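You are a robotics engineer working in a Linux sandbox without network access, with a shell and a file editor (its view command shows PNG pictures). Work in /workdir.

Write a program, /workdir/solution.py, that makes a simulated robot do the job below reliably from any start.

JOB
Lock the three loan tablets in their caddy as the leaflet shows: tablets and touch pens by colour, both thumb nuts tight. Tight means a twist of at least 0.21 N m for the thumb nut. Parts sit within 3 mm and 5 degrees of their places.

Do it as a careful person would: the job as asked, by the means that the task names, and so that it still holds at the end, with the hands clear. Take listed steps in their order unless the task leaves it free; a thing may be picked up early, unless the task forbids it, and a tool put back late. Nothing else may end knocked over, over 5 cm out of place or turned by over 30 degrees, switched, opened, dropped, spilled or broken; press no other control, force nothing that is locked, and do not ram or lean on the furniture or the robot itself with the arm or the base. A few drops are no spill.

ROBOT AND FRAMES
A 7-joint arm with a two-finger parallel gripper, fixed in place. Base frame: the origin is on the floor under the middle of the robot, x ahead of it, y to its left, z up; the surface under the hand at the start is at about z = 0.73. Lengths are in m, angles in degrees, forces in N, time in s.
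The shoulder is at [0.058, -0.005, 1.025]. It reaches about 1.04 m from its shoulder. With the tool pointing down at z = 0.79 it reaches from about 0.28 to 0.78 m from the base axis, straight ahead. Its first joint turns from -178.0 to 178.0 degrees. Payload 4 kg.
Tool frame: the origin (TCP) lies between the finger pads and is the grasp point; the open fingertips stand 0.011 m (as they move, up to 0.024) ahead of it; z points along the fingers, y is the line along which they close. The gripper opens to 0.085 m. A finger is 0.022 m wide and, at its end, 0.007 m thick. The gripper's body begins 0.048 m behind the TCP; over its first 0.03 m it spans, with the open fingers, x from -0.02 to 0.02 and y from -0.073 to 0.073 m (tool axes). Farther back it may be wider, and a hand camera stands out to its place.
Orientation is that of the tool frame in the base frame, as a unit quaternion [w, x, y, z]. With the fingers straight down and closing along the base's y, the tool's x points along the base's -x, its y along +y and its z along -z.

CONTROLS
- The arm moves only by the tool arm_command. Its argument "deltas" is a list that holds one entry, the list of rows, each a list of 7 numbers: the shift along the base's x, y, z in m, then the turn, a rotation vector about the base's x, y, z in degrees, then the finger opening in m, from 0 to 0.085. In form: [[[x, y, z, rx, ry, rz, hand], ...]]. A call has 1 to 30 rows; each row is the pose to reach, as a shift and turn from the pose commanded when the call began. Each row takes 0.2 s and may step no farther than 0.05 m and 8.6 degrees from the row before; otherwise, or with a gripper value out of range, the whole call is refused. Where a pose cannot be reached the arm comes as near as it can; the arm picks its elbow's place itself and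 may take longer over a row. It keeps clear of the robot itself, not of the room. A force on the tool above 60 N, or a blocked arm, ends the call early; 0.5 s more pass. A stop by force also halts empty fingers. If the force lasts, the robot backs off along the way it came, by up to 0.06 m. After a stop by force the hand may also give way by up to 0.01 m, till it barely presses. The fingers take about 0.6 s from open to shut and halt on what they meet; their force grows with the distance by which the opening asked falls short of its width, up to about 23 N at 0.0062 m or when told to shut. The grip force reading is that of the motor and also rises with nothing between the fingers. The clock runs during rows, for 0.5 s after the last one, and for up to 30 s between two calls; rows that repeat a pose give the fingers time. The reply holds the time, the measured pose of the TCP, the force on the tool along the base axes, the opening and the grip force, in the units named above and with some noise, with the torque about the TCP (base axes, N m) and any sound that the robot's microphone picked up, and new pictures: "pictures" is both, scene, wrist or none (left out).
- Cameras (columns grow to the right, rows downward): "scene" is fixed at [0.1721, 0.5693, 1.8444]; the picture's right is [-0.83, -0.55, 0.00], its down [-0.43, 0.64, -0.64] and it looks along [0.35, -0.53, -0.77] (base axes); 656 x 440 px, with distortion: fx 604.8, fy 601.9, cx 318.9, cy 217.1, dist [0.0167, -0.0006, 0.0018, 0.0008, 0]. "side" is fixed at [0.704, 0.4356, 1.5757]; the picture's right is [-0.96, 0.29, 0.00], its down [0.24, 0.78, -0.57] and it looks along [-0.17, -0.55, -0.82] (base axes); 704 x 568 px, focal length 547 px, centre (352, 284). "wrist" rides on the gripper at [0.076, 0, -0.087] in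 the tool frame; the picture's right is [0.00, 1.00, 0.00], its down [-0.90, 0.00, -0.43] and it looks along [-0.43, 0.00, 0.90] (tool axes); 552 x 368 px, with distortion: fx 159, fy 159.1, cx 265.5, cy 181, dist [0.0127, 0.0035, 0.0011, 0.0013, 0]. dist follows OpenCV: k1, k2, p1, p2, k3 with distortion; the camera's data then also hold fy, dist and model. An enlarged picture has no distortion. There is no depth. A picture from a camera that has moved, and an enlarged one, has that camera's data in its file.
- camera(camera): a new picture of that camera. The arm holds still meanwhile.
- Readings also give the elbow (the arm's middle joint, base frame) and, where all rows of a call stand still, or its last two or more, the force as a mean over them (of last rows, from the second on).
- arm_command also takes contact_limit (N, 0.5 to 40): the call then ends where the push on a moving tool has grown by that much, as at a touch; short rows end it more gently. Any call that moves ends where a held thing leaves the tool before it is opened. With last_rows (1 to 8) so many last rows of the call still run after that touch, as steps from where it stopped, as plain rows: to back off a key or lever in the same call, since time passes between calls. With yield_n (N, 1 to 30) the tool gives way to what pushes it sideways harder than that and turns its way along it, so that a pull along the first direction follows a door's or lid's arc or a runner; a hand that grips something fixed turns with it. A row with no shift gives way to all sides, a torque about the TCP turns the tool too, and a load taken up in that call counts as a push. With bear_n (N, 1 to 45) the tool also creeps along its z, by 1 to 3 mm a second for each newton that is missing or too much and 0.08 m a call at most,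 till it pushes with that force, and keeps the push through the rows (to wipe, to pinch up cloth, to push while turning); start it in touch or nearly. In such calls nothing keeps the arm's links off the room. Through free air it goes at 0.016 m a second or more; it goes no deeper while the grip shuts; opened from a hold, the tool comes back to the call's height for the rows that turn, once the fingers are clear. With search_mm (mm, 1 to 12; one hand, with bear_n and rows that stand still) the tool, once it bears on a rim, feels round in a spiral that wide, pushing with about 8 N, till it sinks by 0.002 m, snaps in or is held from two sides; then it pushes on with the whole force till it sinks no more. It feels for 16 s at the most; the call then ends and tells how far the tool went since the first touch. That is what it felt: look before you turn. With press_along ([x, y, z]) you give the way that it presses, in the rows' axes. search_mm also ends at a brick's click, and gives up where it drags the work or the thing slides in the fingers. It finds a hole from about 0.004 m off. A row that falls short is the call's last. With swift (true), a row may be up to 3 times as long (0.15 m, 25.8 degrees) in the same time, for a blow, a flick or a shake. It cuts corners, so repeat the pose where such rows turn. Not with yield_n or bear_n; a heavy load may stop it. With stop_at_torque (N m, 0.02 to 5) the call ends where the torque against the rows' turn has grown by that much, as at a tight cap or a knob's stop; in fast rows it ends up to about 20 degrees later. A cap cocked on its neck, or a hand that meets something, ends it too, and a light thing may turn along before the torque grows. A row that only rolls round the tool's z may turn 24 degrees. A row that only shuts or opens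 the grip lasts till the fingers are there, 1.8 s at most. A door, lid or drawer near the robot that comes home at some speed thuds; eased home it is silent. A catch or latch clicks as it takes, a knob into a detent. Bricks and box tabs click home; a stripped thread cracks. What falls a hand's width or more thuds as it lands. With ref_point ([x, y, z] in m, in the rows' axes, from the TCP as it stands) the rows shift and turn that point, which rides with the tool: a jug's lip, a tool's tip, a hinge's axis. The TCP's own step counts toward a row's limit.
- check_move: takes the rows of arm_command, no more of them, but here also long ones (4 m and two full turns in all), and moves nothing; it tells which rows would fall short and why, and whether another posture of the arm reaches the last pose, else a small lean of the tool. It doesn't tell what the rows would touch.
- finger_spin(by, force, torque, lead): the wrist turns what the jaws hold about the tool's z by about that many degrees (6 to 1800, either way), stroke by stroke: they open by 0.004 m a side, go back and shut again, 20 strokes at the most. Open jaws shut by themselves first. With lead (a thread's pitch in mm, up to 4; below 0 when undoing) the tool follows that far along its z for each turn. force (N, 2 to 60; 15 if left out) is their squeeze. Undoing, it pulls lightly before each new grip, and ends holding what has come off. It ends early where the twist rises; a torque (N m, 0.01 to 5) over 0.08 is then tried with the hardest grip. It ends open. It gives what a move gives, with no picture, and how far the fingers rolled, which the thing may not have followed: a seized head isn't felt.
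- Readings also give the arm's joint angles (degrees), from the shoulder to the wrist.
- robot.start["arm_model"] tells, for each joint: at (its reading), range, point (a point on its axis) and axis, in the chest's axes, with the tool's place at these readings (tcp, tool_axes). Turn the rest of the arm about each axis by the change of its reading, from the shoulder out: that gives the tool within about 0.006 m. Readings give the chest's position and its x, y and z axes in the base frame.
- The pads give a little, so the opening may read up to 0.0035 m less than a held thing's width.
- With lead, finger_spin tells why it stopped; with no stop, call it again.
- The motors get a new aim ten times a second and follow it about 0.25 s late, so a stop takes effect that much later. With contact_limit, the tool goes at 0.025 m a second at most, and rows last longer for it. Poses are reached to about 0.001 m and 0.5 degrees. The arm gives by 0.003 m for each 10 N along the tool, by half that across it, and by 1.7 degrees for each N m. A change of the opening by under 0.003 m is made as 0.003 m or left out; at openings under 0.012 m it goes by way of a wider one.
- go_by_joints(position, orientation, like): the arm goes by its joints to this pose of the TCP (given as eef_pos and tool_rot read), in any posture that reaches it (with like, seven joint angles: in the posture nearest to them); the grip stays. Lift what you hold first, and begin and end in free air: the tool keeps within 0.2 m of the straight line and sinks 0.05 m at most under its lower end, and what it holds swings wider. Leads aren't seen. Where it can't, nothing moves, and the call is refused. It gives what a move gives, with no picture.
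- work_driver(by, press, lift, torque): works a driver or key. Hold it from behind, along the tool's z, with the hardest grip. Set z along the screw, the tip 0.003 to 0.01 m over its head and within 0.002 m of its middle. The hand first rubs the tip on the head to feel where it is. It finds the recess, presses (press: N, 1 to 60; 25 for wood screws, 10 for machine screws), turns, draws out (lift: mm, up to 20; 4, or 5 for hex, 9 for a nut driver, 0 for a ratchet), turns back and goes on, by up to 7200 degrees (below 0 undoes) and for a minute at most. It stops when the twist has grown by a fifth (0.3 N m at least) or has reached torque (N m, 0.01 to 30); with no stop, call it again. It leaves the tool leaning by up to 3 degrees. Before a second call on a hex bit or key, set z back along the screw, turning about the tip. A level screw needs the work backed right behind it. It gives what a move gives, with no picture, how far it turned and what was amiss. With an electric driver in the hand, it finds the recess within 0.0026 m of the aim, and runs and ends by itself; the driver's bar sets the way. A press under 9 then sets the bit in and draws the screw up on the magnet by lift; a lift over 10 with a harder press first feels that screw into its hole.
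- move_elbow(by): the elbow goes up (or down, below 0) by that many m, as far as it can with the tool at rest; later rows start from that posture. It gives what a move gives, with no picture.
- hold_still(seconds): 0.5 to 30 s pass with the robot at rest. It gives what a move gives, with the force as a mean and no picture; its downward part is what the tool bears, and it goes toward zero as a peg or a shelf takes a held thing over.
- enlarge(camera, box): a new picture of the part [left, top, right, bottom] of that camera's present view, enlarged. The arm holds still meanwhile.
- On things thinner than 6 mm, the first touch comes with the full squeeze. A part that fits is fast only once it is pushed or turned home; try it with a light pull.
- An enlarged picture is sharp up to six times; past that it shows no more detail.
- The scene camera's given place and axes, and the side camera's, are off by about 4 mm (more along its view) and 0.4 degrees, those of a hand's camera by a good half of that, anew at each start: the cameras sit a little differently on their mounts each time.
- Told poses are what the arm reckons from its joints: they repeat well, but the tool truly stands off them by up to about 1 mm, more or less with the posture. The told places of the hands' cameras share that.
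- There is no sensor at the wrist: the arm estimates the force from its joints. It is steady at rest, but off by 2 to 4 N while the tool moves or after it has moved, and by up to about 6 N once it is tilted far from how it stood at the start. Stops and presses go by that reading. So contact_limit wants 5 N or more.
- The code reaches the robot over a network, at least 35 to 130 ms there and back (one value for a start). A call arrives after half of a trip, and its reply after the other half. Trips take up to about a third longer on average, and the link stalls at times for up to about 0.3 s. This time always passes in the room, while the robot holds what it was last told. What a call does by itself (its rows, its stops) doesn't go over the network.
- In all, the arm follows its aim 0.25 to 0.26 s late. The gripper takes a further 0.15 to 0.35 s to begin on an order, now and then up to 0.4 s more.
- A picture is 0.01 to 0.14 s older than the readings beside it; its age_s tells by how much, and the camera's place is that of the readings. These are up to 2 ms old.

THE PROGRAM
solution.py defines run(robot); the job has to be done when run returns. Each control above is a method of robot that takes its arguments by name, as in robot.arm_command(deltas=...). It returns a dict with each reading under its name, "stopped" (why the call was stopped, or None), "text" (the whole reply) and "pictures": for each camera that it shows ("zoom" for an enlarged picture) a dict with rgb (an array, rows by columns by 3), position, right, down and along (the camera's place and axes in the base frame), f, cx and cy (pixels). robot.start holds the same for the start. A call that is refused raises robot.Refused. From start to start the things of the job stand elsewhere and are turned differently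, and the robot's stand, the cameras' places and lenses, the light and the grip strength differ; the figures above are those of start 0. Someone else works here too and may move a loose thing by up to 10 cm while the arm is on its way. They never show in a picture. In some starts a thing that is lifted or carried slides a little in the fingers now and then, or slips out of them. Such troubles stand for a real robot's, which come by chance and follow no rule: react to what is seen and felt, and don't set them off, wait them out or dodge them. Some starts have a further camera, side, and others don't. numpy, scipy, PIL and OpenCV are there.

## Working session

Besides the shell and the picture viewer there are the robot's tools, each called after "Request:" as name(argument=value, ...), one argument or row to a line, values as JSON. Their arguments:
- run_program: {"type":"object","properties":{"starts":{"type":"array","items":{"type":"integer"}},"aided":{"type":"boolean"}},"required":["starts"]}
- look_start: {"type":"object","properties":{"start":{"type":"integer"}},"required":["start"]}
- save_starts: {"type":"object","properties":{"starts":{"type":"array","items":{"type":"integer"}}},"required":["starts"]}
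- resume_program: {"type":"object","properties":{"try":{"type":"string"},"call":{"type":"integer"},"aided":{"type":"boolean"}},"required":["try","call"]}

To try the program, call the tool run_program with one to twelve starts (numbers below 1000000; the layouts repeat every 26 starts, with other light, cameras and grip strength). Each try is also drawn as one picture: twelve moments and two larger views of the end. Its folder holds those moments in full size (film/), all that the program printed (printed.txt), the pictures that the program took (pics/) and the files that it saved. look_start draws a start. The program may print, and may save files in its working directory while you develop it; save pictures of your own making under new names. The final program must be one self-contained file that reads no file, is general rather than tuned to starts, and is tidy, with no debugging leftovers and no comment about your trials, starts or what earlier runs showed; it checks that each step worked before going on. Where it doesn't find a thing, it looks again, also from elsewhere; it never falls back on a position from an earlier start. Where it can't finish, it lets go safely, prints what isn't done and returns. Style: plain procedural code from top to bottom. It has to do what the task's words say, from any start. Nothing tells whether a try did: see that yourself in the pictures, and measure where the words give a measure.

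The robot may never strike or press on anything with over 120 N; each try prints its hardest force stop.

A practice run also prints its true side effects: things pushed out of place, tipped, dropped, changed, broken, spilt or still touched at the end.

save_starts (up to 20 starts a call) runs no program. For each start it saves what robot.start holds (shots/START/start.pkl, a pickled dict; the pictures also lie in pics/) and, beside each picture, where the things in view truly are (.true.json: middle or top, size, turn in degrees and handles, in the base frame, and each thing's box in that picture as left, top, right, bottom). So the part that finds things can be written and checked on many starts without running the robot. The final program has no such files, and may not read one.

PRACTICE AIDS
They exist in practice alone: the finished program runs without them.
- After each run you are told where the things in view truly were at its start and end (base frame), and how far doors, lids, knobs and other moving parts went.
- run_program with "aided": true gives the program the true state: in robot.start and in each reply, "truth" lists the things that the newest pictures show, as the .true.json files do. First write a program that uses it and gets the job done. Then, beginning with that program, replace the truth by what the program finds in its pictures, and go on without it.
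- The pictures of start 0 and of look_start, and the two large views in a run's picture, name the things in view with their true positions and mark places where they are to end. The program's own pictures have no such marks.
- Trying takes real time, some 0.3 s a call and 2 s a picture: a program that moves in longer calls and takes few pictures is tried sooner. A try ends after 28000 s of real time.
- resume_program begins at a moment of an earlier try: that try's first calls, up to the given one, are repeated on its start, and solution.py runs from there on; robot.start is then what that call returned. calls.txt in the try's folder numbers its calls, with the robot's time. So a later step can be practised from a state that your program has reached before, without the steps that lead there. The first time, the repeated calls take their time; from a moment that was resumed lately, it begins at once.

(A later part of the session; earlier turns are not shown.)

View /workdir/pics/t.png

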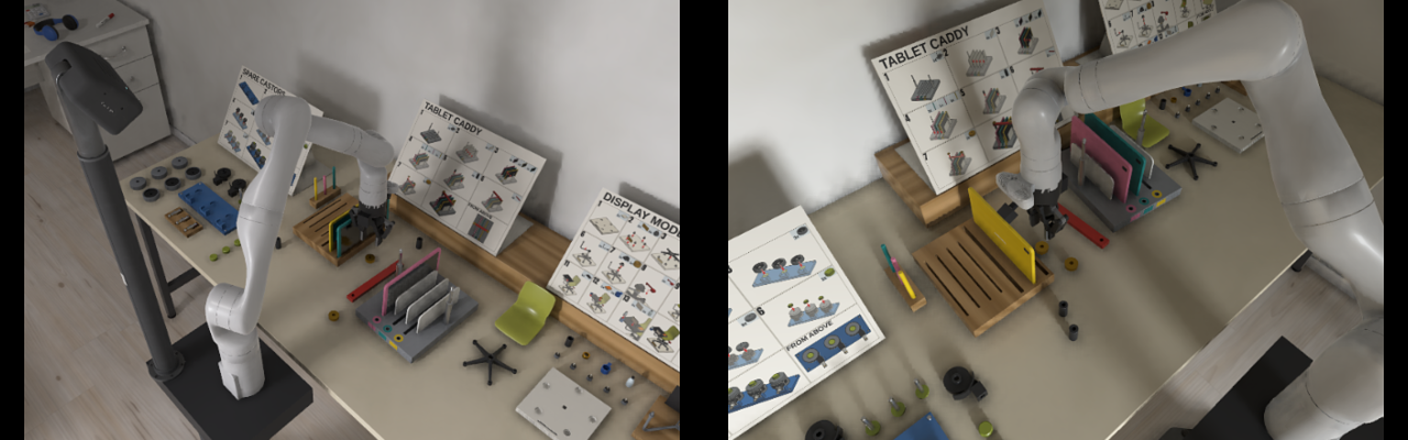

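```bash
cd /workdir; wc -l src/*; cat src/a_head.py src/b_solids.py
```

```text
  137 src/a_head.py
   78 src/b_solids.py
  224 src/c_vision.py
   87 src/d_models.py
  164 src/e_motion.py
  249 src/f_find.py
  326 src/g_steps.py
  126 src/h_run.py
 1391 total
"""Locks the three loan tablets in their caddy, in the leaflet's order.

Dividers, tablets, touch pens, sleeves, lock bar, thumb nuts: each part is found with the hand
camera, gripped in a way that keeps the hand clear of its neighbours, lowered into its place by
feel and checked in a picture.  Lengths are in metres, angles in degrees, poses are 4 x 4 matrices.
"""
from contextlib import suppress
from functools import lru_cache
from itertools import chain, product
from types import SimpleNamespace as Record

import cv2
import numpy as np
from numpy.linalg import inv, norm
from scipy.optimize import least_squares
from scipy.spatial.transform import Rotation

# The robot.
SHOULDER = np.array([0.06, 0.0, 1.025])
UPPER_ARM, FOREARM, HAND = 0.4208, 0.3143, 0.3095
FINGERTIP = 0.0232                      # how far the nearly shut fingers end ahead of the TCP
PAD = 0.011                             # half the width of a finger
WIDE = 0.085
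# A finger's outline: distance back from its tip, thickness, half width.
FINGER = np.array([[0.000, 0.007, 0.011], [0.010, 0.008, 0.011], [0.013, 0.013, 0.012],
                   [0.034, 0.015, 0.0135], [0.039, 0.023, 0.0195], [0.050, 0.031, 0.0195],
                   [0.088, 0.061, 0.0195], [0.104, 0.061, 0.0195]])

# The table and the caddy.  The caddy's frame lies in the middle of its slots, on its top face,
# with x along the slots, away from the pen holes.
TABLE = 0.730
BASE_HEIGHT = 0.026
SLOT_DEPTH = 0.020
COLOUR_ROWS = {"pink": 0.04, "teal": 0.0, "yellow": -0.04}
DIVIDER_ROWS = (-0.06, 0.06, -0.02, 0.02)
PEN_HOLES = -0.128
POST_ROWS = (-0.088, 0.088)
POST_SHOULDER, POST_TOP = 0.084, 0.143
PITCH, THREAD = 0.00125, 0.007          # a nut goes down this far in one turn, and in all
TIGHT = 0.28                            # the twist (N m) that a nut is to bear: 0.21 and a margin
CLEAR = TABLE + BASE_HEIGHT + POST_TOP + 0.022      # whatever is above this height passes over everything

# The rack.  Its frame lies on the table under the middle tablet, with y towards the dividers.
RACK_FLOOR = 0.004
KIT_RADIUS = 0.55                       # what lies farther from the rack belongs to other kits
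DRAW_OUT = 0.035                        # a part that has risen this far is out of its slot
RACK_TABLETS = (0.0325, 0.0, -0.0325)
RACK_DIVIDERS = (0.1457, 0.1187, 0.0917, 0.0647)
RACK_PENS = ((0.025, 0.2045), (0.065, 0.2045), (0.105, 0.2045))

# The parts.  A part's frame lies in the middle of its underside.  Each kind has its size, the turns
# at which it can be gripped, the finger opening to take it with, how deep and how far off its middle
# it may be gripped (best first), how far it goes down after meeting its slot or post, and how much of
# that way may be left when it stops, as it may have slid down in the fingers.
ANY_TURN = tuple(range(0, 360, 15))
DIVIDER = Record(name="divider", size=(0.160, 0.004, 0.085), corner=0.013, turns=(0, 180), opening=0.012,
                 depths=(0.026, 0.018, 0.013, 0.009), offsets=(0, -0.006, -0.012, -0.018), leans=(0, -7, 7, -14, 14, -18, 18),
                 entry=SLOT_DEPTH, slack=0.003)
TABLET = Record(name="tablet", size=(0.213, 0.007, 0.138), corner=0.008, turns=(0, 180), opening=0.016,
                depths=(0.030, 0.024, 0.018), offsets=(0,), leans=(0,), entry=SLOT_DEPTH, slack=0.003)
PEN = Record(name="touch pen", size=(0.009, 0.009, 0.110), turns=ANY_TURN, opening=0.017,
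             depths=(0.028, 0.020, 0.014, 0.010), offsets=(0, -0.004), leans=(0,), entry=SLOT_DEPTH, slack=0.015)
SLEEVE = Record(name="sleeve", size=(0.018, 0.018, 0.036), turns=ANY_TURN, opening=0.028,
                depths=(0.022, 0.015, 0.010), offsets=(0, -0.004, -0.008), leans=(0,), entry=0.059, slack=0.018)
BAR = Record(name="lock bar", size=(0.204, 0.024, 0.012), turns=(0, 180), opening=0.034,
             depths=(0.0095,), offsets=(0, -0.01, 0.01, -0.02, 0.02, -0.03, 0.03), leans=(0, -4, 4, -8, 8),
             entry=0.023, slack=0.003)
NUT = Record(name="thumb nut", size=(0.030, 0.030, 0.014), turns=ANY_TURN, opening=0.040,
             depths=(0.0115,), offsets=(0,), leans=(0,), entry=0.011, slack=0.0015)
PLATES = (DIVIDER, TABLET)

# Weights on the logarithms of red, green and blue whose sum is higher inside an edge than outside it.
# Those of the colours add up to nought, so that shadows make no edge.
TONES = {"dark": (-0.33, -0.34, -0.33), "light": (0.33, 0.34, 0.33), "pink": (0.5, -1.0, 0.5),
         "teal": (-1.0, 0.6, 0.4), "yellow": (0.3, 0.7, -1.0), "red": (1.0, -0.7, -0.3),
         "wood": (1.0, 0.0, -1.0), "grey": (-1.0, 0.0, 1.0)}

# What the program knows about the robot and the room; run() fills it.
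world = Record()


class Setback(Exception):
    """A step did not work out; the message says what was seen or felt."""


# ------------------------------------------------------------------------------------------- poses

def pose(x=0.0, y=0.0, z=0.0, yaw=0.0, pitch=0.0, roll=0.0):
    angles = np.radians([yaw, pitch, roll])
    (sy, sp, sr), (cy, cp, cr) = np.sin(angles).tolist(), np.cos(angles).tolist()
    return np.array([[cy * cp, cy * sp * sr - sy * cr, cy * sp * cr + sy * sr, x],
                     [sy * cp, sy * sp * sr + cy * cr, sy * sp * cr - cy * sr, y],
                     [-sp, cp * sr, cp * cr, z],
                     [0, 0, 0, 1]])


def apply(frame, points):
    return np.asarray(points) @ frame[:3, :3].T + frame[:3, 3]


def shifted(frame, shift):
    moved = frame.copy()
    moved[:3, 3] += shift
    return moved


def raised(frame, height):
    return shifted(frame, [0, 0, height])


def wrap(angle):
    return (angle + 180) % 360 - 180


def heading(frame):
    """The turn of a frame about the vertical; for the tool, the side on which its camera is."""
    side = frame[:2, 1] * np.sign(frame[2, 2])
    return np.degrees(np.arctan2(-side[0], side[1]))


def bearing(point):
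    return np.degrees(np.arctan2(point[1] - SHOULDER[1], point[0] - SHOULDER[0]))


def radius(point):
    return norm(point[:2] - SHOULDER[:2])


def direction(angle):
    return np.array([np.cos(np.radians(angle)), np.sin(np.radians(angle)), 0.0])


def tool_down(yaw, tilt=0.0, lean=0.0):
    """The tool pointing down, tilted to point towards its camera's side and leaned across its jaws."""
    return pose(yaw=yaw, roll=lean) @ pose(pitch=-tilt, roll=180)


# ------------------------------------------------------------------------------------------ solids
# A solid is (frame, low corners, high corners): one or more boxes in one frame.

def gripper_boxes(opening, with_camera=True):
    """The gripper in the tool's frame, its fingers cut into slices."""
    tip = FINGERTIP - 1.7 * opening ** 2
    boxes = [(-0.02, -0.043, -0.08, 0.02, 0.043, -0.062), (-0.038, -0.045, -0.2, 0.038, 0.045, -0.08)]
    if with_camera:
        boxes.append((0.03, -0.03, -0.13, 0.1, 0.03, -0.075))
    for back in np.arange(0, FINGER[-1, 0], 0.004):
        thickness, half = (np.interp(back, FINGER[:, 0], FINGER[:, column]) for column in (1, 2))
        inner = opening / 2 * np.interp(back, (0.05, 0.09), (1, 0.3))
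        boxes += [(-half, inner, tip - back - 0.004, half, inner + thickness, tip - back),
                  (-half, -inner - thickness, tip - back - 0.004, half, -inner, tip - back)]
    return np.array(boxes)[:, :3], np.array(boxes)[:, 3:]


@lru_cache
def gripper_points(opening):
    low, high = gripper_boxes(opening)
    shares = np.array([(x, y, 1) for x, y in product(np.linspace(0, 1, 3), np.linspace(0, 1, 7))])
    return (low[:, None] + shares * (high - low)[:, None]).reshape(-1, 3)


def block(frame, size):
    return frame, np.array(size) * [-0.5, -0.5, 0], np.array(size) * [0.5, 0.5, 1]


def corners(frame, size):
    return apply(frame, np.array(list(product((-0.5, 0.5), (-0.5, 0.5), (0, 1)))) * size)


def furniture():
    """The rack, the pen holder, the shelf behind them and the two leaning leaflets."""
    if world.rack is None:
        return []
    return [(world.rack, [-0.117, -0.051, 0], [0.117, 0.157, 0.024]),
            (world.rack, [0.005, 0.19, 0], [0.125, 0.22, 0.03]),
            (world.rack, [0.175, -1, 0], [0.45, 0.09, 0.08]),
            (world.rack @ pose(0.18, 0, 0.08, pitch=25), [0, -1, 0], [0.15, 0.045, 0.36]),
            (world.rack @ pose(pitch=25), [0, 0.285, 0], [0.2, 0.7, 0.36])]


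def caddy(base):
    """The base with its posts."""
    solids = [block(base @ pose(-0.014, 0, -BASE_HEIGHT), (0.264, 0.208, BASE_HEIGHT))]
    for row in POST_ROWS:
        solids += [block(base @ pose(0, row), (0.015, 0.015, POST_SHOULDER)), block(base @ pose(0, row), (0.008, 0.008, POST_TOP))]
    return solids


def place_of(part):
    return world.base @ part.seat if part.seated else part.pose


def surroundings(but=None):
    """Everything known to stand in the room, except one part."""
    known = [part for part in world.parts if part is not but and part is not world.held and place_of(part) is not None]
    return furniture() + ([] if world.base is None else caddy(world.base)) + [block(place_of(part), part.kind.size) for part in known]


def blockers(view, but=None):
    """Everything that may hide something from the hand camera."""
    held = [] if world.held is None else [block(view.tool @ inv(world.hold), world.held.kind.size)]
    return [*surroundings(but), *held, (view.tool, *gripper_boxes(world.gap, with_camera=False))]


def clearance(points, solids):
    """The least distance from the points to the solids."""
    least = np.inf
    for frame, low, high in solids:
        local = frame[:3, :3].T @ (points - frame[:3, 3]).T
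        outside = np.maximum(np.maximum(np.array(low)[:, None] - local, local - np.array(high)[:, None]), 0)
        least = min(least, (outside * outside).sum(0).min())
    return np.sqrt(least)
```

```bash
cd /workdir; cat src/c_vision.py src/d_models.py
```

```text
# ---------------------------------------------------------------------------------------- pictures

# Where the hand camera sits on the tool by design; its axes are right, down and along.
CAMERA_MOUNT = pose(0.0757, 0, -0.0871, pitch=-25.47) @ pose(yaw=90)


def told_camera(picture):
    frame = np.eye(4)
    axes = np.array([picture["right"], picture["down"], picture["along"]]).T
    frame[:3, :3] = Rotation.from_matrix(axes).as_matrix()
    frame[:3, 3] = picture["position"]
    return frame


def lens_of(picture):
    return np.array([[picture["f"], 0, picture["cx"]], [0, picture.get("fy", picture["f"]), picture["cy"]], [0, 0, 1]])


def as_view(picture):
    """A picture in linear light, with its lens and the pose of the tool that took it."""
    tool = shifted(told_camera(picture) @ inv(CAMERA_MOUNT), -world.camera_bias)
    light = (np.asarray(picture["rgb"], np.float32) / 255) ** 2.2
    return Record(light=cv2.GaussianBlur(light, (0, 0), 0.8), lens=lens_of(picture), tool=tool)


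def seen_from(view, frame):
    """The place of a view's camera in a frame."""
    return (inv(frame) @ view.tool @ world.eye)[:3, 3]


def project(view, points, eye=None):
    local = apply(inv(view.tool @ (world.eye if eye is None else eye)), points) @ view.lens.T
    return local[:, :2] / np.maximum(local[:, 2:], 1e-3)


def enlarged_view(box):
    return as_view(world.robot.enlarge(camera="wrist", box=[int(value) for value in box])["pictures"]["zoom"])


def take_view(points, margin=0.012):
    """An enlarged picture of the hand camera that shows these points and a margin around them."""
    size = np.array(world.picture_size)
    around = np.vstack([np.atleast_2d(points) + margin * direction(angle) for angle in (0, 90, 180, 270)])
    pixels = np.clip(project(Record(tool=world.tool, lens=world.lens), around), 0, size)
    low, high = pixels.min(0), pixels.max(0)
    half = size / 2 * np.clip(((high - low) / size).max(), 1 / 6, 0.9)
    middle = np.clip((low + high) / 2, half + 1, size - half - 1)
    return enlarged_view((*(middle - half), *(middle + half)))


def colour_maps(view):
    """For each colour of the job, how much each pixel looks like it; "dark" is a log brightness."""
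    red, green, blue = np.log(view.light + 0.002).transpose(2, 0, 1)
    warm, cool = red - green, blue - green
    maps = {"pink": np.minimum(np.minimum(warm - 0.55, 1.7 - warm), cool + 0.02), "teal": -0.5 - warm,
            "yellow": np.minimum(-1.3 - cool, warm - 0.12), "red": np.minimum(warm - 1.4, 0.2 - cool)}
    maps = {name: np.clip(0.5 + value / 0.2, 0, 1) for name, value in maps.items()}
    maps["dark"] = -np.maximum(np.maximum(red, green), blue) / 1.5
    return maps


def sample(view, image, points):
    columns, rows = project(view, points).astype(np.float32).T[:, None]
    return cv2.remap(image, columns, rows, cv2.INTER_LINEAR)[0]


def colour_share(view, colour, points):
    return float(sample(view, colour_maps(view)[colour], points).mean())


def spot(view, patches, yaws, least):
    """Rough poses on the table, best first, of a thing made of patches that stand out in colour.

    A patch is (its possible colours, its middle on the thing, its length, its width)."""
    step, maps = 0.002, colour_maps(view)
    camera = view.tool @ world.eye
    height, width = view.light.shape[:2]
    rays = np.array([[column, row, 1] for column in (0, width) for row in (0, height)]) @ (camera[:3, :3] @ inv(view.lens)).T
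    corners = camera[:3, 3] + rays * ((TABLE - camera[2, 3]) / np.minimum(rays[:, 2], -0.3))[:, None]
    middle = corners.mean(0)
    half = int(min(norm(corners - middle, axis=1).max(), 0.5) / step)
    found = []
    for yaw in yaws:
        grid = pose(*middle[:2], world.table, yaw) @ pose(-half * step, -half * step)
        score = np.inf
        for colours, place, length, breadth in patches:
            plane = (inv(camera) @ grid @ pose(*place))[:3, [0, 1, 3]] * [step, step, 1]
            boxes = [tuple(2 * int((side + more) / step / 2) + 1 for side in (length, breadth))
                     for more in (-0.002, 0.002, 0.012)]
            best = -np.inf
            for colour in colours:
                top = cv2.warpPerspective(maps[colour], view.lens @ plane, (2 * half, 2 * half),
                                          flags=cv2.INTER_LINEAR | cv2.WARP_INVERSE_MAP, borderMode=cv2.BORDER_REPLICATE)
                core, inner, outer = (cv2.boxFilter(top, -1, box, normalize=False) for box in boxes)
                areas = np.prod(boxes, axis=1)
                best = np.maximum(best, core / areas[0] - (outer - inner) / (areas[2] - areas[1]))
            score = np.minimum(score, best).astype(np.float32)
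        peaks = (score > least) & (score == cv2.dilate(score, np.ones((11, 11))))
        found += [(score[row, column], grid @ pose(column * step, row * step)) for row, column in np.argwhere(peaks)]
    poses = []
    for _, frame in sorted(found, key=lambda item: -item[0]):
        if all(norm(frame[:3, 3] - other[:3, 3]) > 0.02 or abs(wrap(heading(frame) - heading(other))) > 30 for other in poses):
            poses.append(frame)
    return poses


# ------------------------------------------------------------------------------------ edge fitting
# An outline is an array with one row for each point of an edge: the point, the edge's direction,
# the direction out of the shape, and the tone.

def line(start, end, tone, spacing=0.004):
    """A level edge with its shape on the left."""
    start, end = np.array(start, float), np.array(end, float)
    along = (end - start) / norm(end - start)
    count = max(3, int(norm(end - start) / spacing))
    return np.array([[*(start + (end - start) * (index + 0.5) / count), *along, along[1], -along[0], 0, *TONES[tone]]
                     for index in range(count)])


def strip(x, y, z, length, width, tone, corner=0.002):
    """The four edges of a level rectangle, short of its corners."""
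    ahead, side, end = length / 2, width / 2, max(0.2 * width, width / 2 - corner)
    return np.vstack([line((x - ahead + corner, y - side, z), (x + ahead - corner, y - side, z), tone),
                      line((x + ahead - corner, y + side, z), (x - ahead + corner, y + side, z), tone),
                      line((x + ahead, y - end, z), (x + ahead, y + end, z), tone),
                      line((x - ahead, y + end, z), (x - ahead, y - end, z), tone)])


def circle(x, y, z, diameter, tone):
    return np.array([[*([x, y, z] + direction(angle) * diameter / 2), *direction(angle + 90), *direction(angle), *TONES[tone]]
                     for angle in range(0, 360, 10)])


def placed(frame, outline):
    turn = frame[:3, :3].T
    return np.hstack([apply(frame, outline[:, :3]), outline[:, 3:6] @ turn, outline[:, 6:9] @ turn, outline[:, 9:]])


def in_sight(view, points, solids):
    """Which of the points lie in the picture with none of the solids before them."""
    pixels = project(view, points)
    seen = ((pixels > 4) & (pixels < np.array(view.light.shape[1::-1]) - 5)).all(1)
    for frame, low, high in solids:
        origin = seen_from(view, frame)
        rays = (apply(inv(frame), points) - origin + 1e-9)[:, None]
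        first, second = (np.atleast_2d(low) - origin) / rays, (np.atleast_2d(high) - origin) / rays
        enter, leave = np.minimum(first, second).max(2), np.maximum(first, second).min(2)
        seen &= ~((enter < leave) & (enter > 0) & (enter < 0.985)).any(1)
    return seen


def find_edges(view, outline, frame, reach):
    """For the points of an outline, the clearest edge of their tone within reach, where there is one."""
    points, along, out = np.hsplit(placed(frame, outline)[:, :9], 3)
    pixels = project(view, points)
    along, out = (project(view, points + 1e-4 * way) - pixels for way in (along, out))
    across = along[:, ::-1] * [1, -1] / norm(along, axis=1)[:, None]
    scale = (across * out).sum(1) / 1e-4
    across, scale = across * np.sign(scale)[:, None], np.maximum(abs(scale), 200)
    rows = np.arange(len(points))

    def sides(offsets):
        """The colours just inside and just outside of each offset."""
        samples = [cv2.remap(view.light, (pixels[:, None] + (offsets + shift)[..., None] * across[:, None]).astype(np.float32),
                             None, cv2.INTER_CUBIC, borderMode=cv2.BORDER_REPLICATE) for shift in (-0.9, -0.4, 0.4, 0.9)]
        return np.maximum(samples[0] + samples[1], 0) / 2, np.maximum(samples[2] + samples[3], 0) / 2

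    # The edge is picked by its tone, and then pinned down where the light changes fastest.
    offsets = np.linspace(-1, 1, 41) * (reach * scale[:, None] + 1.5)
    inside, outside = sides(offsets)
    contrast = (np.log((inside + 0.01) / (outside + 0.01)) * outline[:, None, 9:]).sum(2)
    peak = contrast.argmax(1)
    clear = (contrast[rows, peak] > 0.035) & (peak > 0) & (peak < 40)
    offsets = offsets[rows, peak][:, None] + np.linspace(-2, 2, 41)
    inside, outside = sides(offsets)
    step = ((inside - outside) * (inside - outside)[:, 20:21]).sum(2)
    offset = offsets[rows, step.argmax(1)]
    return Record(view=view, points=outline[clear, :3], pixels=(pixels + offset[:, None] * across)[clear],
                  across=(across / scale[:, None])[clear])


def misfit(edges, frame, eye=None):
    """How far, in the room, each point lies beside the edge that was found for it."""
    return ((project(edges.view, apply(frame, edges.points), eye) - edges.pixels) * edges.across).sum(1)


def nudge(change):
    return pose(*change[:3], yaw=change[5], pitch=change[4], roll=change[3])


def solve(misfits, spread, reach):
    """The change of parameters, each likely within its spread, that brings most misfits to nought."""
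    spread = np.array(spread, float)
    free = np.flatnonzero(spread)

    def change(values):
        return np.bincount(free, values, len(spread)) * spread

    def residuals(values):
        errors = misfits(change(values)) / (reach / 4)
        return np.concatenate([np.sign(errors) * np.sqrt(np.log1p(errors ** 2)), values])

    return change(least_squares(residuals, np.zeros(len(free)), max_nfev=15).x)


def fit(view, outline, frame, spread, solids=(), reach=0.004):
    """Moves a pose until its outline lies on the picture's edges.

    The spread tells how far the pose may be off along and about its own axes.  The result tells the
    share of the visible outline that fits, and the support: the share of the whole outline."""
    for scope in np.minimum(reach, (reach, max(reach / 2, 0.002), 0.0015, 0.0008)):
        visible = outline[in_sight(view, apply(frame, outline[:, :3]), solids)]
        if len(visible) < 10:
            return Record(pose=frame, share=0.0, support=0.0, edges=None)
        edges = find_edges(view, visible, frame, scope)
        frame = frame @ nudge(solve(lambda change: misfit(edges, frame @ nudge(change)), spread, scope))
    count = (abs(misfit(edges, frame)) < np.maximum(0.0005, 0.7 * norm(edges.across, axis=1))).sum()
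    return Record(pose=frame, share=count / max(len(visible), 0.04 * len(outline)), support=count / len(outline), edges=edges)


def best_fit(fits):
    return max(fits, key=lambda found: found.support, default=Record(pose=None, share=0.0, support=0.0))


# ----------------------------------------------------------------------------- what things look like

BASE_PATCHES = [((colour,), (PEN_HOLES, row, BASE_HEIGHT), 0.024, 0.024) for colour, row in COLOUR_ROWS.items()]
RACK_PATCHES = [(tuple(COLOUR_ROWS), (0, row, RACK_FLOOR + TABLET.size[2]), *TABLET.size[:2]) for row in RACK_TABLETS]
LOOSE_PATCHES = {SLEEVE.name: [(("dark",), (0, 0, SLEEVE.size[2]), 0.016, 0.016)],
                 BAR.name: [(("red",), (0, 0, BAR.size[2]), *BAR.size[:2])],
                 NUT.name: [(("yellow",), (0, 0, NUT.size[2]), 0.028, 0.028)]}


def base_outline():
    """The base's rim, its coloured rings and those of its slots and holes that are still empty."""
    outlines = [strip(-0.014, 0, 0, 0.264, 0.208, "grey")]
    outlines += [circle(PEN_HOLES, row, 0, 0.024, colour) for colour, row in COLOUR_ROWS.items()]
    for part in world.parts:
        x, y = part.seat[:2, 3]
        if part.kind is PEN and not part.seated:
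            outlines.append(circle(x, y, 0, 0.010, "dark"))
        elif part.kind in PLATES and not part.seated:
            play = 0.0007 if part.kind is DIVIDER else 0.0016
            outlines.append(strip(x, y, 0, part.kind.size[0] + play, part.kind.size[1] + play, "dark"))
    return np.vstack(outlines)


def plate_end(kind, tone, camera, end):
    """The line at which a rounded end of an upright plate turns out of sight, and the slant of the view there."""
    (length, width, height), corner = kind.size, kind.corner
    aside, above = length / 2 - corner - end * camera[0], camera[2] - height + corner
    slant = np.arctan2(aside, above) + np.arcsin(corner / np.hypot(aside, above))
    x, z = end * (length / 2 - corner + corner * np.cos(slant)), height - corner + corner * np.sin(slant)
    return line((x, -0.3 * end * width, z), (x, 0.3 * end * width, z), tone, width / 20), slant


def plate_outline(kind, tone, camera):
    """The top edge of an upright plate.  A divider's rounded ends count too; a tablet's are too shiny."""
    length, width, height = kind.size
    top = strip(0, 0, height, length - 2 * DIVIDER.corner, width, tone)
    ends = [plate_end(kind, tone, camera, end) for end in (-1, 1) if kind is DIVIDER]
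    return np.vstack([top[abs(top[:, 3]) > 0.5], *(edge for edge, slant in ends if slant > -0.02)])


def sleeve_flanks(camera):
    """The sides and the near half of the foot of a sleeve that is seen from aside."""
    width, _, height = SLEEVE.size
    foot = circle(0, 0, 0, width, "dark")
    facing = ((camera - foot[:, :3]) * foot[:, 6:9]).sum(1) > 0
    flanks = foot[facing != np.roll(facing, 1)]
    flanks[:, 3:6] = 0, 0, 1
    count = int(np.ceil(norm(camera[:2]) / (camera[2] - height) * height / 0.0015))
    return [foot[facing], *(placed(pose(z=level), flanks) for level in np.linspace(0, height, min(count, 16) + 2)[1:-1])]


def part_outline(kind, colour, camera, on_post=False):
    """The edges of a part that stand out, for a camera at this place in the part's frame."""
    length, width, height = kind.size
    if kind in PLATES:
        return plate_outline(kind, colour or "light", camera)
    if kind is PEN:
        rim, more = circle(0, 0, height - 0.0008, width, colour), []
    elif kind is SLEEVE:
        rim, more = circle(0, 0, height, width, "dark"), [circle(0, 0, height, 0.0087, "dark")[::2], *sleeve_flanks(camera)]
    elif kind is NUT:
        rim, more = circle(0, 0, height, 0.0295, "yellow"), [circle(0, 0, height, 0.0085, "dark")]
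    else:
        rim, more = strip(0, 0, height, length, width, "red"), [circle(row, 0, height, 0.009, "dark") for row in POST_ROWS]
    sight = camera - rim[:, :3]
    return np.vstack([rim[(sight * rim[:, 6:9]).sum(1) < 0.02 * sight[:, 2]], *([] if on_post else more)])


def rack_outline(camera):
    """The rack's rim and the top edges of the dividers in it."""
    frames = [pose(0, row, RACK_FLOOR) for row in RACK_DIVIDERS]
    tops = [placed(frame, part_outline(DIVIDER, None, apply(inv(frame), camera))) for frame in frames]
    return np.vstack([strip(0, 0.053, 0.024, 0.234, 0.208, "wood"), *tops])


def finger_outline():
    """The grey flanks of the shut fingers and the dark seam between them, in the tool's frame."""
    rear, tip, inner, outer = -0.0139, 0.0207, 0.0008, 0.00565
    lines = [line((tip, -0.0005, 0), (tip, 0.0005, 0), "dark", 0.00016)]
    for side in (-1, 1):
        for start, end, spacing in (((rear + 0.001, inner), (tip - 0.002, inner), 0.002),
                                    ((rear + 0.02, outer), (rear + 0.001, outer), 0.002),
                                    ((rear, 0.005), (rear, 0.0015), 0.0006)):
            lines.append(line(*[(x, side * y, 0) for x, y in (start, end)[::side]], "light", spacing))
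    return placed(pose(PAD, pitch=-90), np.vstack(lines))
```

```bash
cd /workdir; cat src/e_motion.py src/f_find.py
```

```text
# ------------------------------------------------------------------------------------------ moving

def posture(tool):
    """The joint angles for a pose of the tool with the elbow on top, or None if it is out of easy reach."""
    wrist = apply(tool, (0, 0, -HAND))
    span = norm(wrist - SHOULDER)
    if not 0.26 < span < 0.725:
        return None
    rise = np.arcsin((wrist[2] - SHOULDER[2]) / span) + np.arccos((UPPER_ARM ** 2 + span ** 2 - FOREARM ** 2) / (2 * UPPER_ARM * span))
    shoulder = 90 - np.degrees(rise)
    elbow = np.degrees(np.arccos((span ** 2 - UPPER_ARM ** 2 - FOREARM ** 2) / (2 * UPPER_ARM * FOREARM)))
    hand = pose(yaw=bearing(wrist), pitch=shoulder + elbow).T @ tool
    swivel, bend, roll = np.degrees([np.arctan2(-hand[1, 2], hand[0, 2]), np.arccos(hand[2, 2]), np.arctan2(hand[2, 1], hand[2, 0])])
    if abs(swivel) > 90:
        swivel, bend, roll = wrap(swivel + 180), -bend, wrap(roll + 180)
    if not -50 < bend < 110 or abs(roll) > 170:
        return None
    return [bearing(wrist), shoulder, 0.0, elbow, swivel, bend, roll]


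def body(kind=None, hold=None):
    """Points of the gripper and of a part in it, by default the one that it holds, in the tool's frame."""
    if kind is None and world.held is None:
        return gripper_points(world.opening)
    if kind is None:
        kind, hold = world.held.kind, world.hold
    return np.vstack([gripper_points(kind.opening), corners(inv(hold), kind.size)])


def lifted(tool, points):
    """The pose raised until the points pass over everything, leaned towards the robot if its reach asks for it."""
    placed_points = apply(tool, points)
    foot = placed_points[placed_points[:, 2] < placed_points[:, 2].min() + 0.001].mean(0)
    pivot = pose(*foot, bearing(foot))
    for lean in range(0, 31, 3):
        leaned = pivot @ pose(pitch=-lean) @ inv(pivot) @ tool
        leaned = raised(leaned, max(0, CLEAR - apply(leaned, points)[:, 2].min()))
        if posture(leaned) is not None:
            return leaned
    return raised(tool, max(0, CLEAR - foot[2]))


def room(tool):
    """How far, up to 0.02, the gripper keeps from the furniture in a pose; below nought if out of reach."""
    return -1.0 if posture(tool) is None else min(0.02, clearance(apply(tool, body()), furniture()))


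def note(reply):
    """Keeps the readings of a reply."""
    world.tool = pose(*reply["eef_pos"])
    world.tool[:3, :3] = Rotation.from_quat(np.roll(reply["tool_rot"], -1)).as_matrix()
    world.gap, world.joints = reply["finger_gap"], reply["joint angles"]
    return reply


def turn_between(start, end):
    return Rotation.from_matrix(end[:3, :3] @ start[:3, :3].T).as_rotvec(degrees=True)


def blend(start, end, share):
    frame = shifted(start, share * (end - start)[:3, 3])
    frame[:3, :3] = Rotation.from_rotvec(share * turn_between(start, end), degrees=True).as_matrix() @ start[:3, :3]
    return frame


def send(poses, **options):
    """One call of the arm through these poses; tells why it was stopped, if it was.

    Half of what the tool then misses is made up for in the next call, unless it holds on to the caddy."""
    rows = [[*(frame - world.aim)[:3, 3], *turn_between(world.aim, frame), world.opening] for frame in poses]
    reply = note(world.robot.arm_command(deltas=[np.array(rows).tolist()], **options))
    bound = world.held is not None and world.held.seated
    world.aim = world.tool if reply["stopped"] else blend(poses[-1], world.tool, 0 if bound else 0.5)
    return reply["stopped"]


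def glide(path, step, **options):
    """Takes the tool along a path, given as a function from 0 to 1, starting and ending softly."""
    samples = [path(share) for share in np.linspace(0, 1, 13)]
    rows = 1.6 * 12 * max(max(norm((end - start)[:3, 3]) / step, norm(turn_between(start, end)) / 7.5)
                          for start, end in zip(samples, samples[1:]))
    calls = int(rows / 28) + 1
    shares = (1 - np.cos(np.linspace(0, np.pi, int(rows / calls) + 3)[1:])) / 2
    for call in range(calls):
        stopped = send([path((call + share) / calls) for share in (*shares, 1)], **options)
        if stopped:
            return stopped
    return None


def arc(start, end, inward=0.0):
    """The path between two poses round the robot, with the wrist turning the way that it can."""
    ends = [np.array([bearing(frame[:3, 3]), radius(frame[:3, 3]), frame[2, 3], wrap(heading(frame) - bearing(frame[:3, 3]))])
            for frame in (start, end)]
    attitudes = [pose(yaw=-heading(frame)) @ shifted(frame, -frame[:3, 3]) for frame in (start, end)]

    def path(share):
        angle, distance, height, turn = ends[0] + share * (ends[1] - ends[0])
        place = SHOULDER + (distance - inward * np.sin(np.pi * share)) * direction(angle)
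        return pose(*place[:2], height, angle + turn) @ blend(*attitudes, share)

    return path


def move(target, step=0.03, inward=0.0, **options):
    """Moves through free air."""
    for bulge in (inward, 0.0):
        stopped = glide(arc(world.aim, target, bulge), step, **options)
        if stopped:
            raise Setback(f"the arm was stopped on its way ({stopped})")
        if norm((world.tool - target)[:3, 3]) < 0.002 and norm(turn_between(world.tool, target)) < 1.5:
            return
    if norm((world.tool - target)[:3, 3]) > 0.005 or norm(turn_between(world.tool, target)) > 3:
        raise Setback("the arm fell short of its pose")


def travel(target):
    """Goes up, across above everything and down to a pose."""
    start, end = lifted(world.aim, body()), lifted(target, body())
    if start[2, 3] > world.aim[2, 3] + 0.002:
        move(start)
    inward = max((0, 0.04, 0.08, -0.04, 0.14),
                 key=lambda bulge: min(room(arc(start, end, bulge)(share)) for share in np.linspace(0.1, 0.9, 9)))
    move(end, inward=inward)
    if end[2, 3] > target[2, 3] + 0.0005:
        move(target, 0.02)


def set_fingers(opening):
    world.opening = opening
    return send([world.aim] * 3)


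def high_pose(angle, distance=0.42, tilt=25):
    return pose(*(SHOULDER + distance * direction(angle))[:2], 1.17) @ tool_down(angle, tilt)


def straighten_arm():
    """Brings the empty hand high up, with the elbow on top and the wrist in the middle of its range."""
    move(raised(world.aim, np.clip(1.1 - world.aim[2, 3], 0, CLEAR + 0.06 - apply(world.aim, body())[:, 2].min()).clip(0)))
    target = high_pose(bearing(world.tool[:3, 3]), tilt=10)
    orientation = np.roll(Rotation.from_matrix(target[:3, :3]).as_quat(), 1)
    note(world.robot.go_by_joints(position=target[:3, 3].tolist(), orientation=orientation.tolist(), like=posture(target)))
    world.aim = world.tool


def look_at(point, yaw=None, tilt=10, height=1.06):
    """Takes the camera as nearly over a point as the arm can."""
    angle = bearing(point)
    turn = 0 if yaw is None else wrap(2 * (yaw - angle)) / 2
    if world.held is None:
        world.opening, tilts = WIDE, (tilt, -10, 0, 20, 30, 40)
    else:
        tilts = (np.degrees(np.arcsin(world.hold[2, 0])),)
    choices = product((0, 0.03, 0.06, 0.1, 0.15, 0.2, -0.04, -0.08, -0.14), tilts, (1, 0.5, 0))
    for back, slope, share in sorted(choices, key=lambda choice: 900 * abs(choice[0]) + abs(choice[1] - tilt) - choice[2] * abs(turn)):
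        camera = pose(*(point - back * direction(angle))[:2], height)
        tool = camera @ tool_down(angle + share * turn, slope) @ pose(*-CAMERA_MOUNT[:3, 3])
        tool = raised(tool, max(0, CLEAR - apply(tool, body())[:, 2].min()))
        if room(tool) >= 0.02:
            return travel(tool)
    raise Setback("the camera cannot be brought over the place")


# ----------------------------------------------------------------------------------- finding things

def survey(near):
    """Views over the table from high up, beginning on the side of a point."""
    stations = [(angle, 0.42, 25, (127, 30, 403, 214)) for angle in (0, -40, 40, -75, 75)]
    stations += [(angle, 0.33, 5, (127, 30, 403, 214)) for angle in (0, -50, 50)]
    stations += [(angle, 0.6, 30, (127, 50, 403, 234)) for angle in (-15, 15, -45, 45, -70, 70)]
    for angle, distance, tilt, box in sorted(stations, key=lambda station: abs(station[0] - bearing(near)) + 700 * abs(station[1] - 0.42)):
        if world.held is None:
            world.opening = WIDE
        tool = lifted(high_pose(angle, distance, tilt), body())
        if room(tool) >= 0.02:
            travel(tool)
            world.views.append(enlarged_view(box))
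            yield world.views[-1]


def views_round(point):
    """A wide view from above a place where something has been, and then views from elsewhere."""
    look_at(point, height=1.12)
    yield take_view([*point[:2], world.table], 0.2)
    yield from survey(point)


def base_view(base):
    return take_view(corners(base @ pose(-0.014), (0.264, 0.208, 0)))


def fit_base(view, base, reach, spread=(0.005, 0.005, 0.0005, 0, 0, 2)):
    known, world.base = world.base, base
    found = fit(view, base_outline(), base, spread, blockers(view), reach)
    world.base = known
    return found


def spot_base(view):
    """The best fit of the base among the places where its three rings show in a row."""
    rings = np.vstack([circle(PEN_HOLES, row, 0, 0.024, colour) for colour, row in COLOUR_ROWS.items()])
    rough = [fit(view, rings, raised(frame, BASE_HEIGHT) @ pose(), (0.01, 0.01, 0, 0, 0, 5), reach=0.006).pose
             for frame in spot(view, BASE_PATCHES, range(0, 360, 5), 0.3)[:3]]
    return best_fit(fit_base(view, frame @ pose(PEN_HOLES, yaw=yaw) @ pose(-PEN_HOLES), 0.005, (0.005, 0.005, 0.003, 0, 0, 2))
                    for frame in rough for yaw in (0, -2, 2))


def track_base(reach=0.004):
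    """Takes the base's pose from a new picture; tells whether it was still about where it was thought."""
    found = fit_base(base_view(world.base), world.base, reach)
    if found.share > 0.5 and found.support > 0.08:
        world.base = found.pose
        world.base[2, 3] = world.table + BASE_HEIGHT
    return found.share > 0.5


def find_base():
    last = world.base
    for view in survey(np.array([0.5, -0.1, TABLE])) if last is None else views_round(last[:3, 3]):
        found = spot_base(view)
        if found.share > 0.35:
            world.base = found.pose
            look_at(world.base[:3, 3], heading(world.base))
            if track_base(0.006):
                return
            world.base = last
    raise Setback("the caddy's base was not found")


def fit_fingers():
    set_fingers(0.0)
    view = take_view(apply(world.tool, finger_outline()[:, :3]))
    spread = (0.003, 0.003, 0.003, 0.5, 0.5, 0.5)
    return best_fit(fit(view, finger_outline(), view.tool @ pose(x, y), spread, reach=0.003)
                    for x, y in product((0, -0.004, 0.004), (0, -0.003, 0.003)))


def calibrate():
    """Finds how the hand camera truly sits, from pictures of the base from all sides and of the fingers."""
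    sights = []
    for turn, tilt in ((0, 10), (70, 5), (0, 35), (-70, 5)):
        middle = apply(world.base, (-0.014, 0, 0))
        look_at(middle, bearing(middle) + turn, tilt)
        view = base_view(world.base)
        sights.append(best_fit(fit_base(view, world.base @ pose(x, y), 0.005, (0.005, 0.005, 0.005, 0.5, 0.5, 1))
                               for x, y in ((0, 0), (0.004, 0), (-0.004, 0), (0, 0.004), (0, -0.004))))
        if sights[-1].share < 0.6:
            raise Setback("the base is no longer where it was")
    fingers = fit_fingers()
    if fingers.share < 0.7:
        raise Setback("the fingers were not made out")
    base = pose(*world.base[:2, 3], TABLE + BASE_HEIGHT, heading(world.base))

    def eye(change):
        return CAMERA_MOUNT @ nudge(change[6:12]) @ np.diag([1, 1, 1 + change[12], 1])

    def misfits(change):
        slack = change[13:].reshape(-1, 6)      # the arm stands a little off each told pose
        return np.concatenate([2 * misfit(fingers.edges, fingers.edges.view.tool, eye(change))]
                              + [misfit(sight.edges, base @ nudge(change), nudge(off) @ eye(change)) / 3
                                 for sight, off in zip(sights, slack)])

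    spread = [0.01, 0.01, 0.0008, 0, 0, 2, 0.0022, 0.0022, 0.004, 0.25, 0.25, 0.25, 0.007]
    change = solve(misfits, spread + len(sights) * [0.0004, 0.0004, 0.0004, 0.08, 0.08, 0.08], 0.02 / 25)
    world.eye, world.base = eye(change), base @ nudge(change)
    world.table = world.base[2, 3] - BASE_HEIGHT


def fit_part(view, part, frame, solids, reach=0.004, lengthwise=0.004):
    cocked = part.kind is BAR and part.seated       # one end of it may hang on a post
    spread = (0 if part.kind is TABLET else lengthwise, 0.004, 0.005 * cocked, 0, 3 * cocked, 0 if part.kind.turns is ANY_TURN else 2)
    for scope in (0.008 if cocked else reach, 0.002):
        found = fit(view, part_outline(part.kind, part.colour, seen_from(view, frame), part.seated), frame, spread, solids, scope)
        frame = found.pose
    return found


def stands_out(view, part, frame):
    """Whether a plate's top edge differs in its tone from both of its sides."""
    length, width, height = part.kind.size
    left, middle, right = (np.log(sample(view, view.light, apply(frame, [(x, y, height) for x in np.linspace(-0.4, 0.4, 21) * length])) + 0.01)
                           @ TONES[part.colour or "light"] for y in (-width / 2 - 0.0015, 0, width / 2 + 0.0015))
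    return min(np.median(middle - left), np.median(middle - right)) > 0.19


def top_of(kind, frame):
    return corners(frame, kind.size)[1::2]


def colour_at(view, points):
    shares = {colour: colour_share(view, colour, points) for colour in COLOUR_ROWS}
    return max(shares, key=shares.get) if max(shares.values()) > 0.5 else None


def fit_rack(view, frames):
    return best_fit(fit(view, rack_outline(seen_from(view, frame)), frame, (0.01, 0.01, 0, 0, 0, 3), reach=0.007) for frame in frames)


def spot_rack(view):
    """The pose of the rack if it shows at a place where three coloured tablets stand side by side."""
    for frame in spot(view, RACK_PATCHES, range(0, 180, 4), 0.25)[:8]:
        outward = frame @ pose(yaw=0 if abs(wrap(heading(frame) - bearing(frame[:3, 3]))) < 90 else 180)
        found = fit_rack(view, [outward @ pose(x) for x in (0, -0.012, 0.012, -0.024, 0.024)])
        if found.support > 0.35:
            return found.pose
    return None


def stock_rack(view):
    """Tells the dividers, tablets and pens in the rack apart; false if some are not there."""
    for part, row in zip(parts_of(DIVIDER), RACK_DIVIDERS):
        part.pose = world.rack @ pose(0, row, RACK_FLOOR)
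    places = [(TABLET, (0, row)) for row in RACK_TABLETS] + [(PEN, place) for place in RACK_PENS]
    for kind, place in places:
        frame = world.rack @ pose(*place, RACK_FLOOR)
        length, width, height = kind.size
        colour = colour_at(view, apply(frame, [(x * length, 0, height - 0.002) for x in (-0.2, 0, 0.2)]))
        if kind is TABLET and colour_at(view, apply(frame, [(x, width / 2, height - 0.02) for x in (-0.04, 0, 0.04)])) != colour:
            frame = frame @ pose(yaw=180)       # the screen is on a tablet's -y side
        for part in parts_of(kind):
            if part.colour == colour:
                part.pose = frame
    return all(part.pose is not None for part in parts_of(TABLET) + parts_of(PEN))


def find_rack():
    for view in chain(world.views[::-1], survey(np.array([0.5, 0.1, TABLE]))):
        rough = spot_rack(view)
        if rough is not None:
            look_at(apply(rough, (0, 0.1, 0)), heading(rough), height=1.1)
            view = take_view(corners(rough @ pose(0, 0.08), (0.24, 0.27, 0.138)))
            found = fit_rack(view, [rough @ pose(x, y) for x, y in product(np.linspace(-0.03, 0.03, 7), (0, -0.008, 0.008))])
            if found.support > 0.45:
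                world.rack = found.pose
                if stock_rack(view):
                    return
                world.rack = None
    raise Setback("the rack with the tablets was not found")


def spot_loose(view, part):
    """Fits of a loose part wherever its colour and size show, best first, leaving out known things and other kits."""
    kind = part.kind
    taken = surroundings(part)
    frames = [frame for frame in spot(view, LOOSE_PATCHES[kind.name], range(0, 180, 4) if kind is BAR else (0,), 0.3)
              if norm((frame - world.rack)[:3, 3]) < KIT_RADIUS and clearance(apply(frame, [(0, 0, kind.size[2] / 2)]), taken) > 0.004]
    return sorted((fit_part(view, part, frame, [], 0.008 if kind is BAR else 0.005) for frame in frames[:25]), key=lambda found: -found.support)


def inspect(part, frame):
    """The pose of a part as its top shows it near a place under the camera, or None if it is not there."""
    view = take_view(top_of(part.kind, frame), 0.02)
    solids = blockers(view, part)
    found = fit_part(view, part, frame, solids)
    if found.share < 0.7:
        angles = (90, 270) if part.kind in PLATES else range(0, 360, 45)
        found = best_fit([found, *(fit_part(view, part, frame @ pose(*0.007 * direction(angle)), solids) for angle in angles)])
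    if found.share < 0.7 and part.kind.name in LOOSE_PATCHES and not part.seated:
        found = best_fit([found, *spot_loose(view, part)])
    there = found.share > 0.4 and stands_out(view, part, found.pose) if part.kind in PLATES else found.share > 0.6
    return found.pose if there else None


def inspect_place(part, frame):
    """Looks down on a place outside the caddy."""
    part.seated = False
    look_at(frame[:3, 3], None if part.kind.turns is ANY_TURN else heading(frame))
    return inspect(part, frame)


def inspect_seat(part):
    """Looks down on a part's seat; a pen from a little aside, so that its top stands out from its ring."""
    part.seated = True
    for _ in range(2):
        seat = world.base @ part.seat
        look_at(apply(seat, (0.06 if part.kind is PEN else 0, 0, 0)), heading(world.base))
        if track_base():
            break
        find_base()
    seat = raised(world.base @ part.seat, max(0, part.rise))
    found = inspect(part, seat)
    part.seated = found is not None and found[2, 3] < seat[2, 3] + 0.0035
    return found


def search(part, views):
    """Looks for a loose part in some views and checks each likely place from above."""
    tried = []
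    for view in views:
        for found in spot_loose(view, part)[:3]:
            if found.support > 0.52 and all(norm(found.pose[:3, 3] - place) > 0.015 for place in tried):
                tried.append(found.pose[:3, 3])
                confirmed = inspect_place(part, found.pose)
                if confirmed is not None:
                    return confirmed
    return None


def locate(part):
    """Makes sure where a part stands: where it was last seen, in its seat or anywhere on the table."""
    last, found = part.pose, None
    if last is not None and not part.seated:
        found = inspect_place(part, last)
    if last is not None and found is None:
        found = inspect_seat(part)
    if found is None and part.kind.name in LOOSE_PATCHES:
        found = search(part, chain(world.views[::-1], survey(world.rack[:3, 3])) if last is None else views_round(last[:3, 3]))
    if found is None:
        raise Setback("it was not found")
    part.pose = found
```

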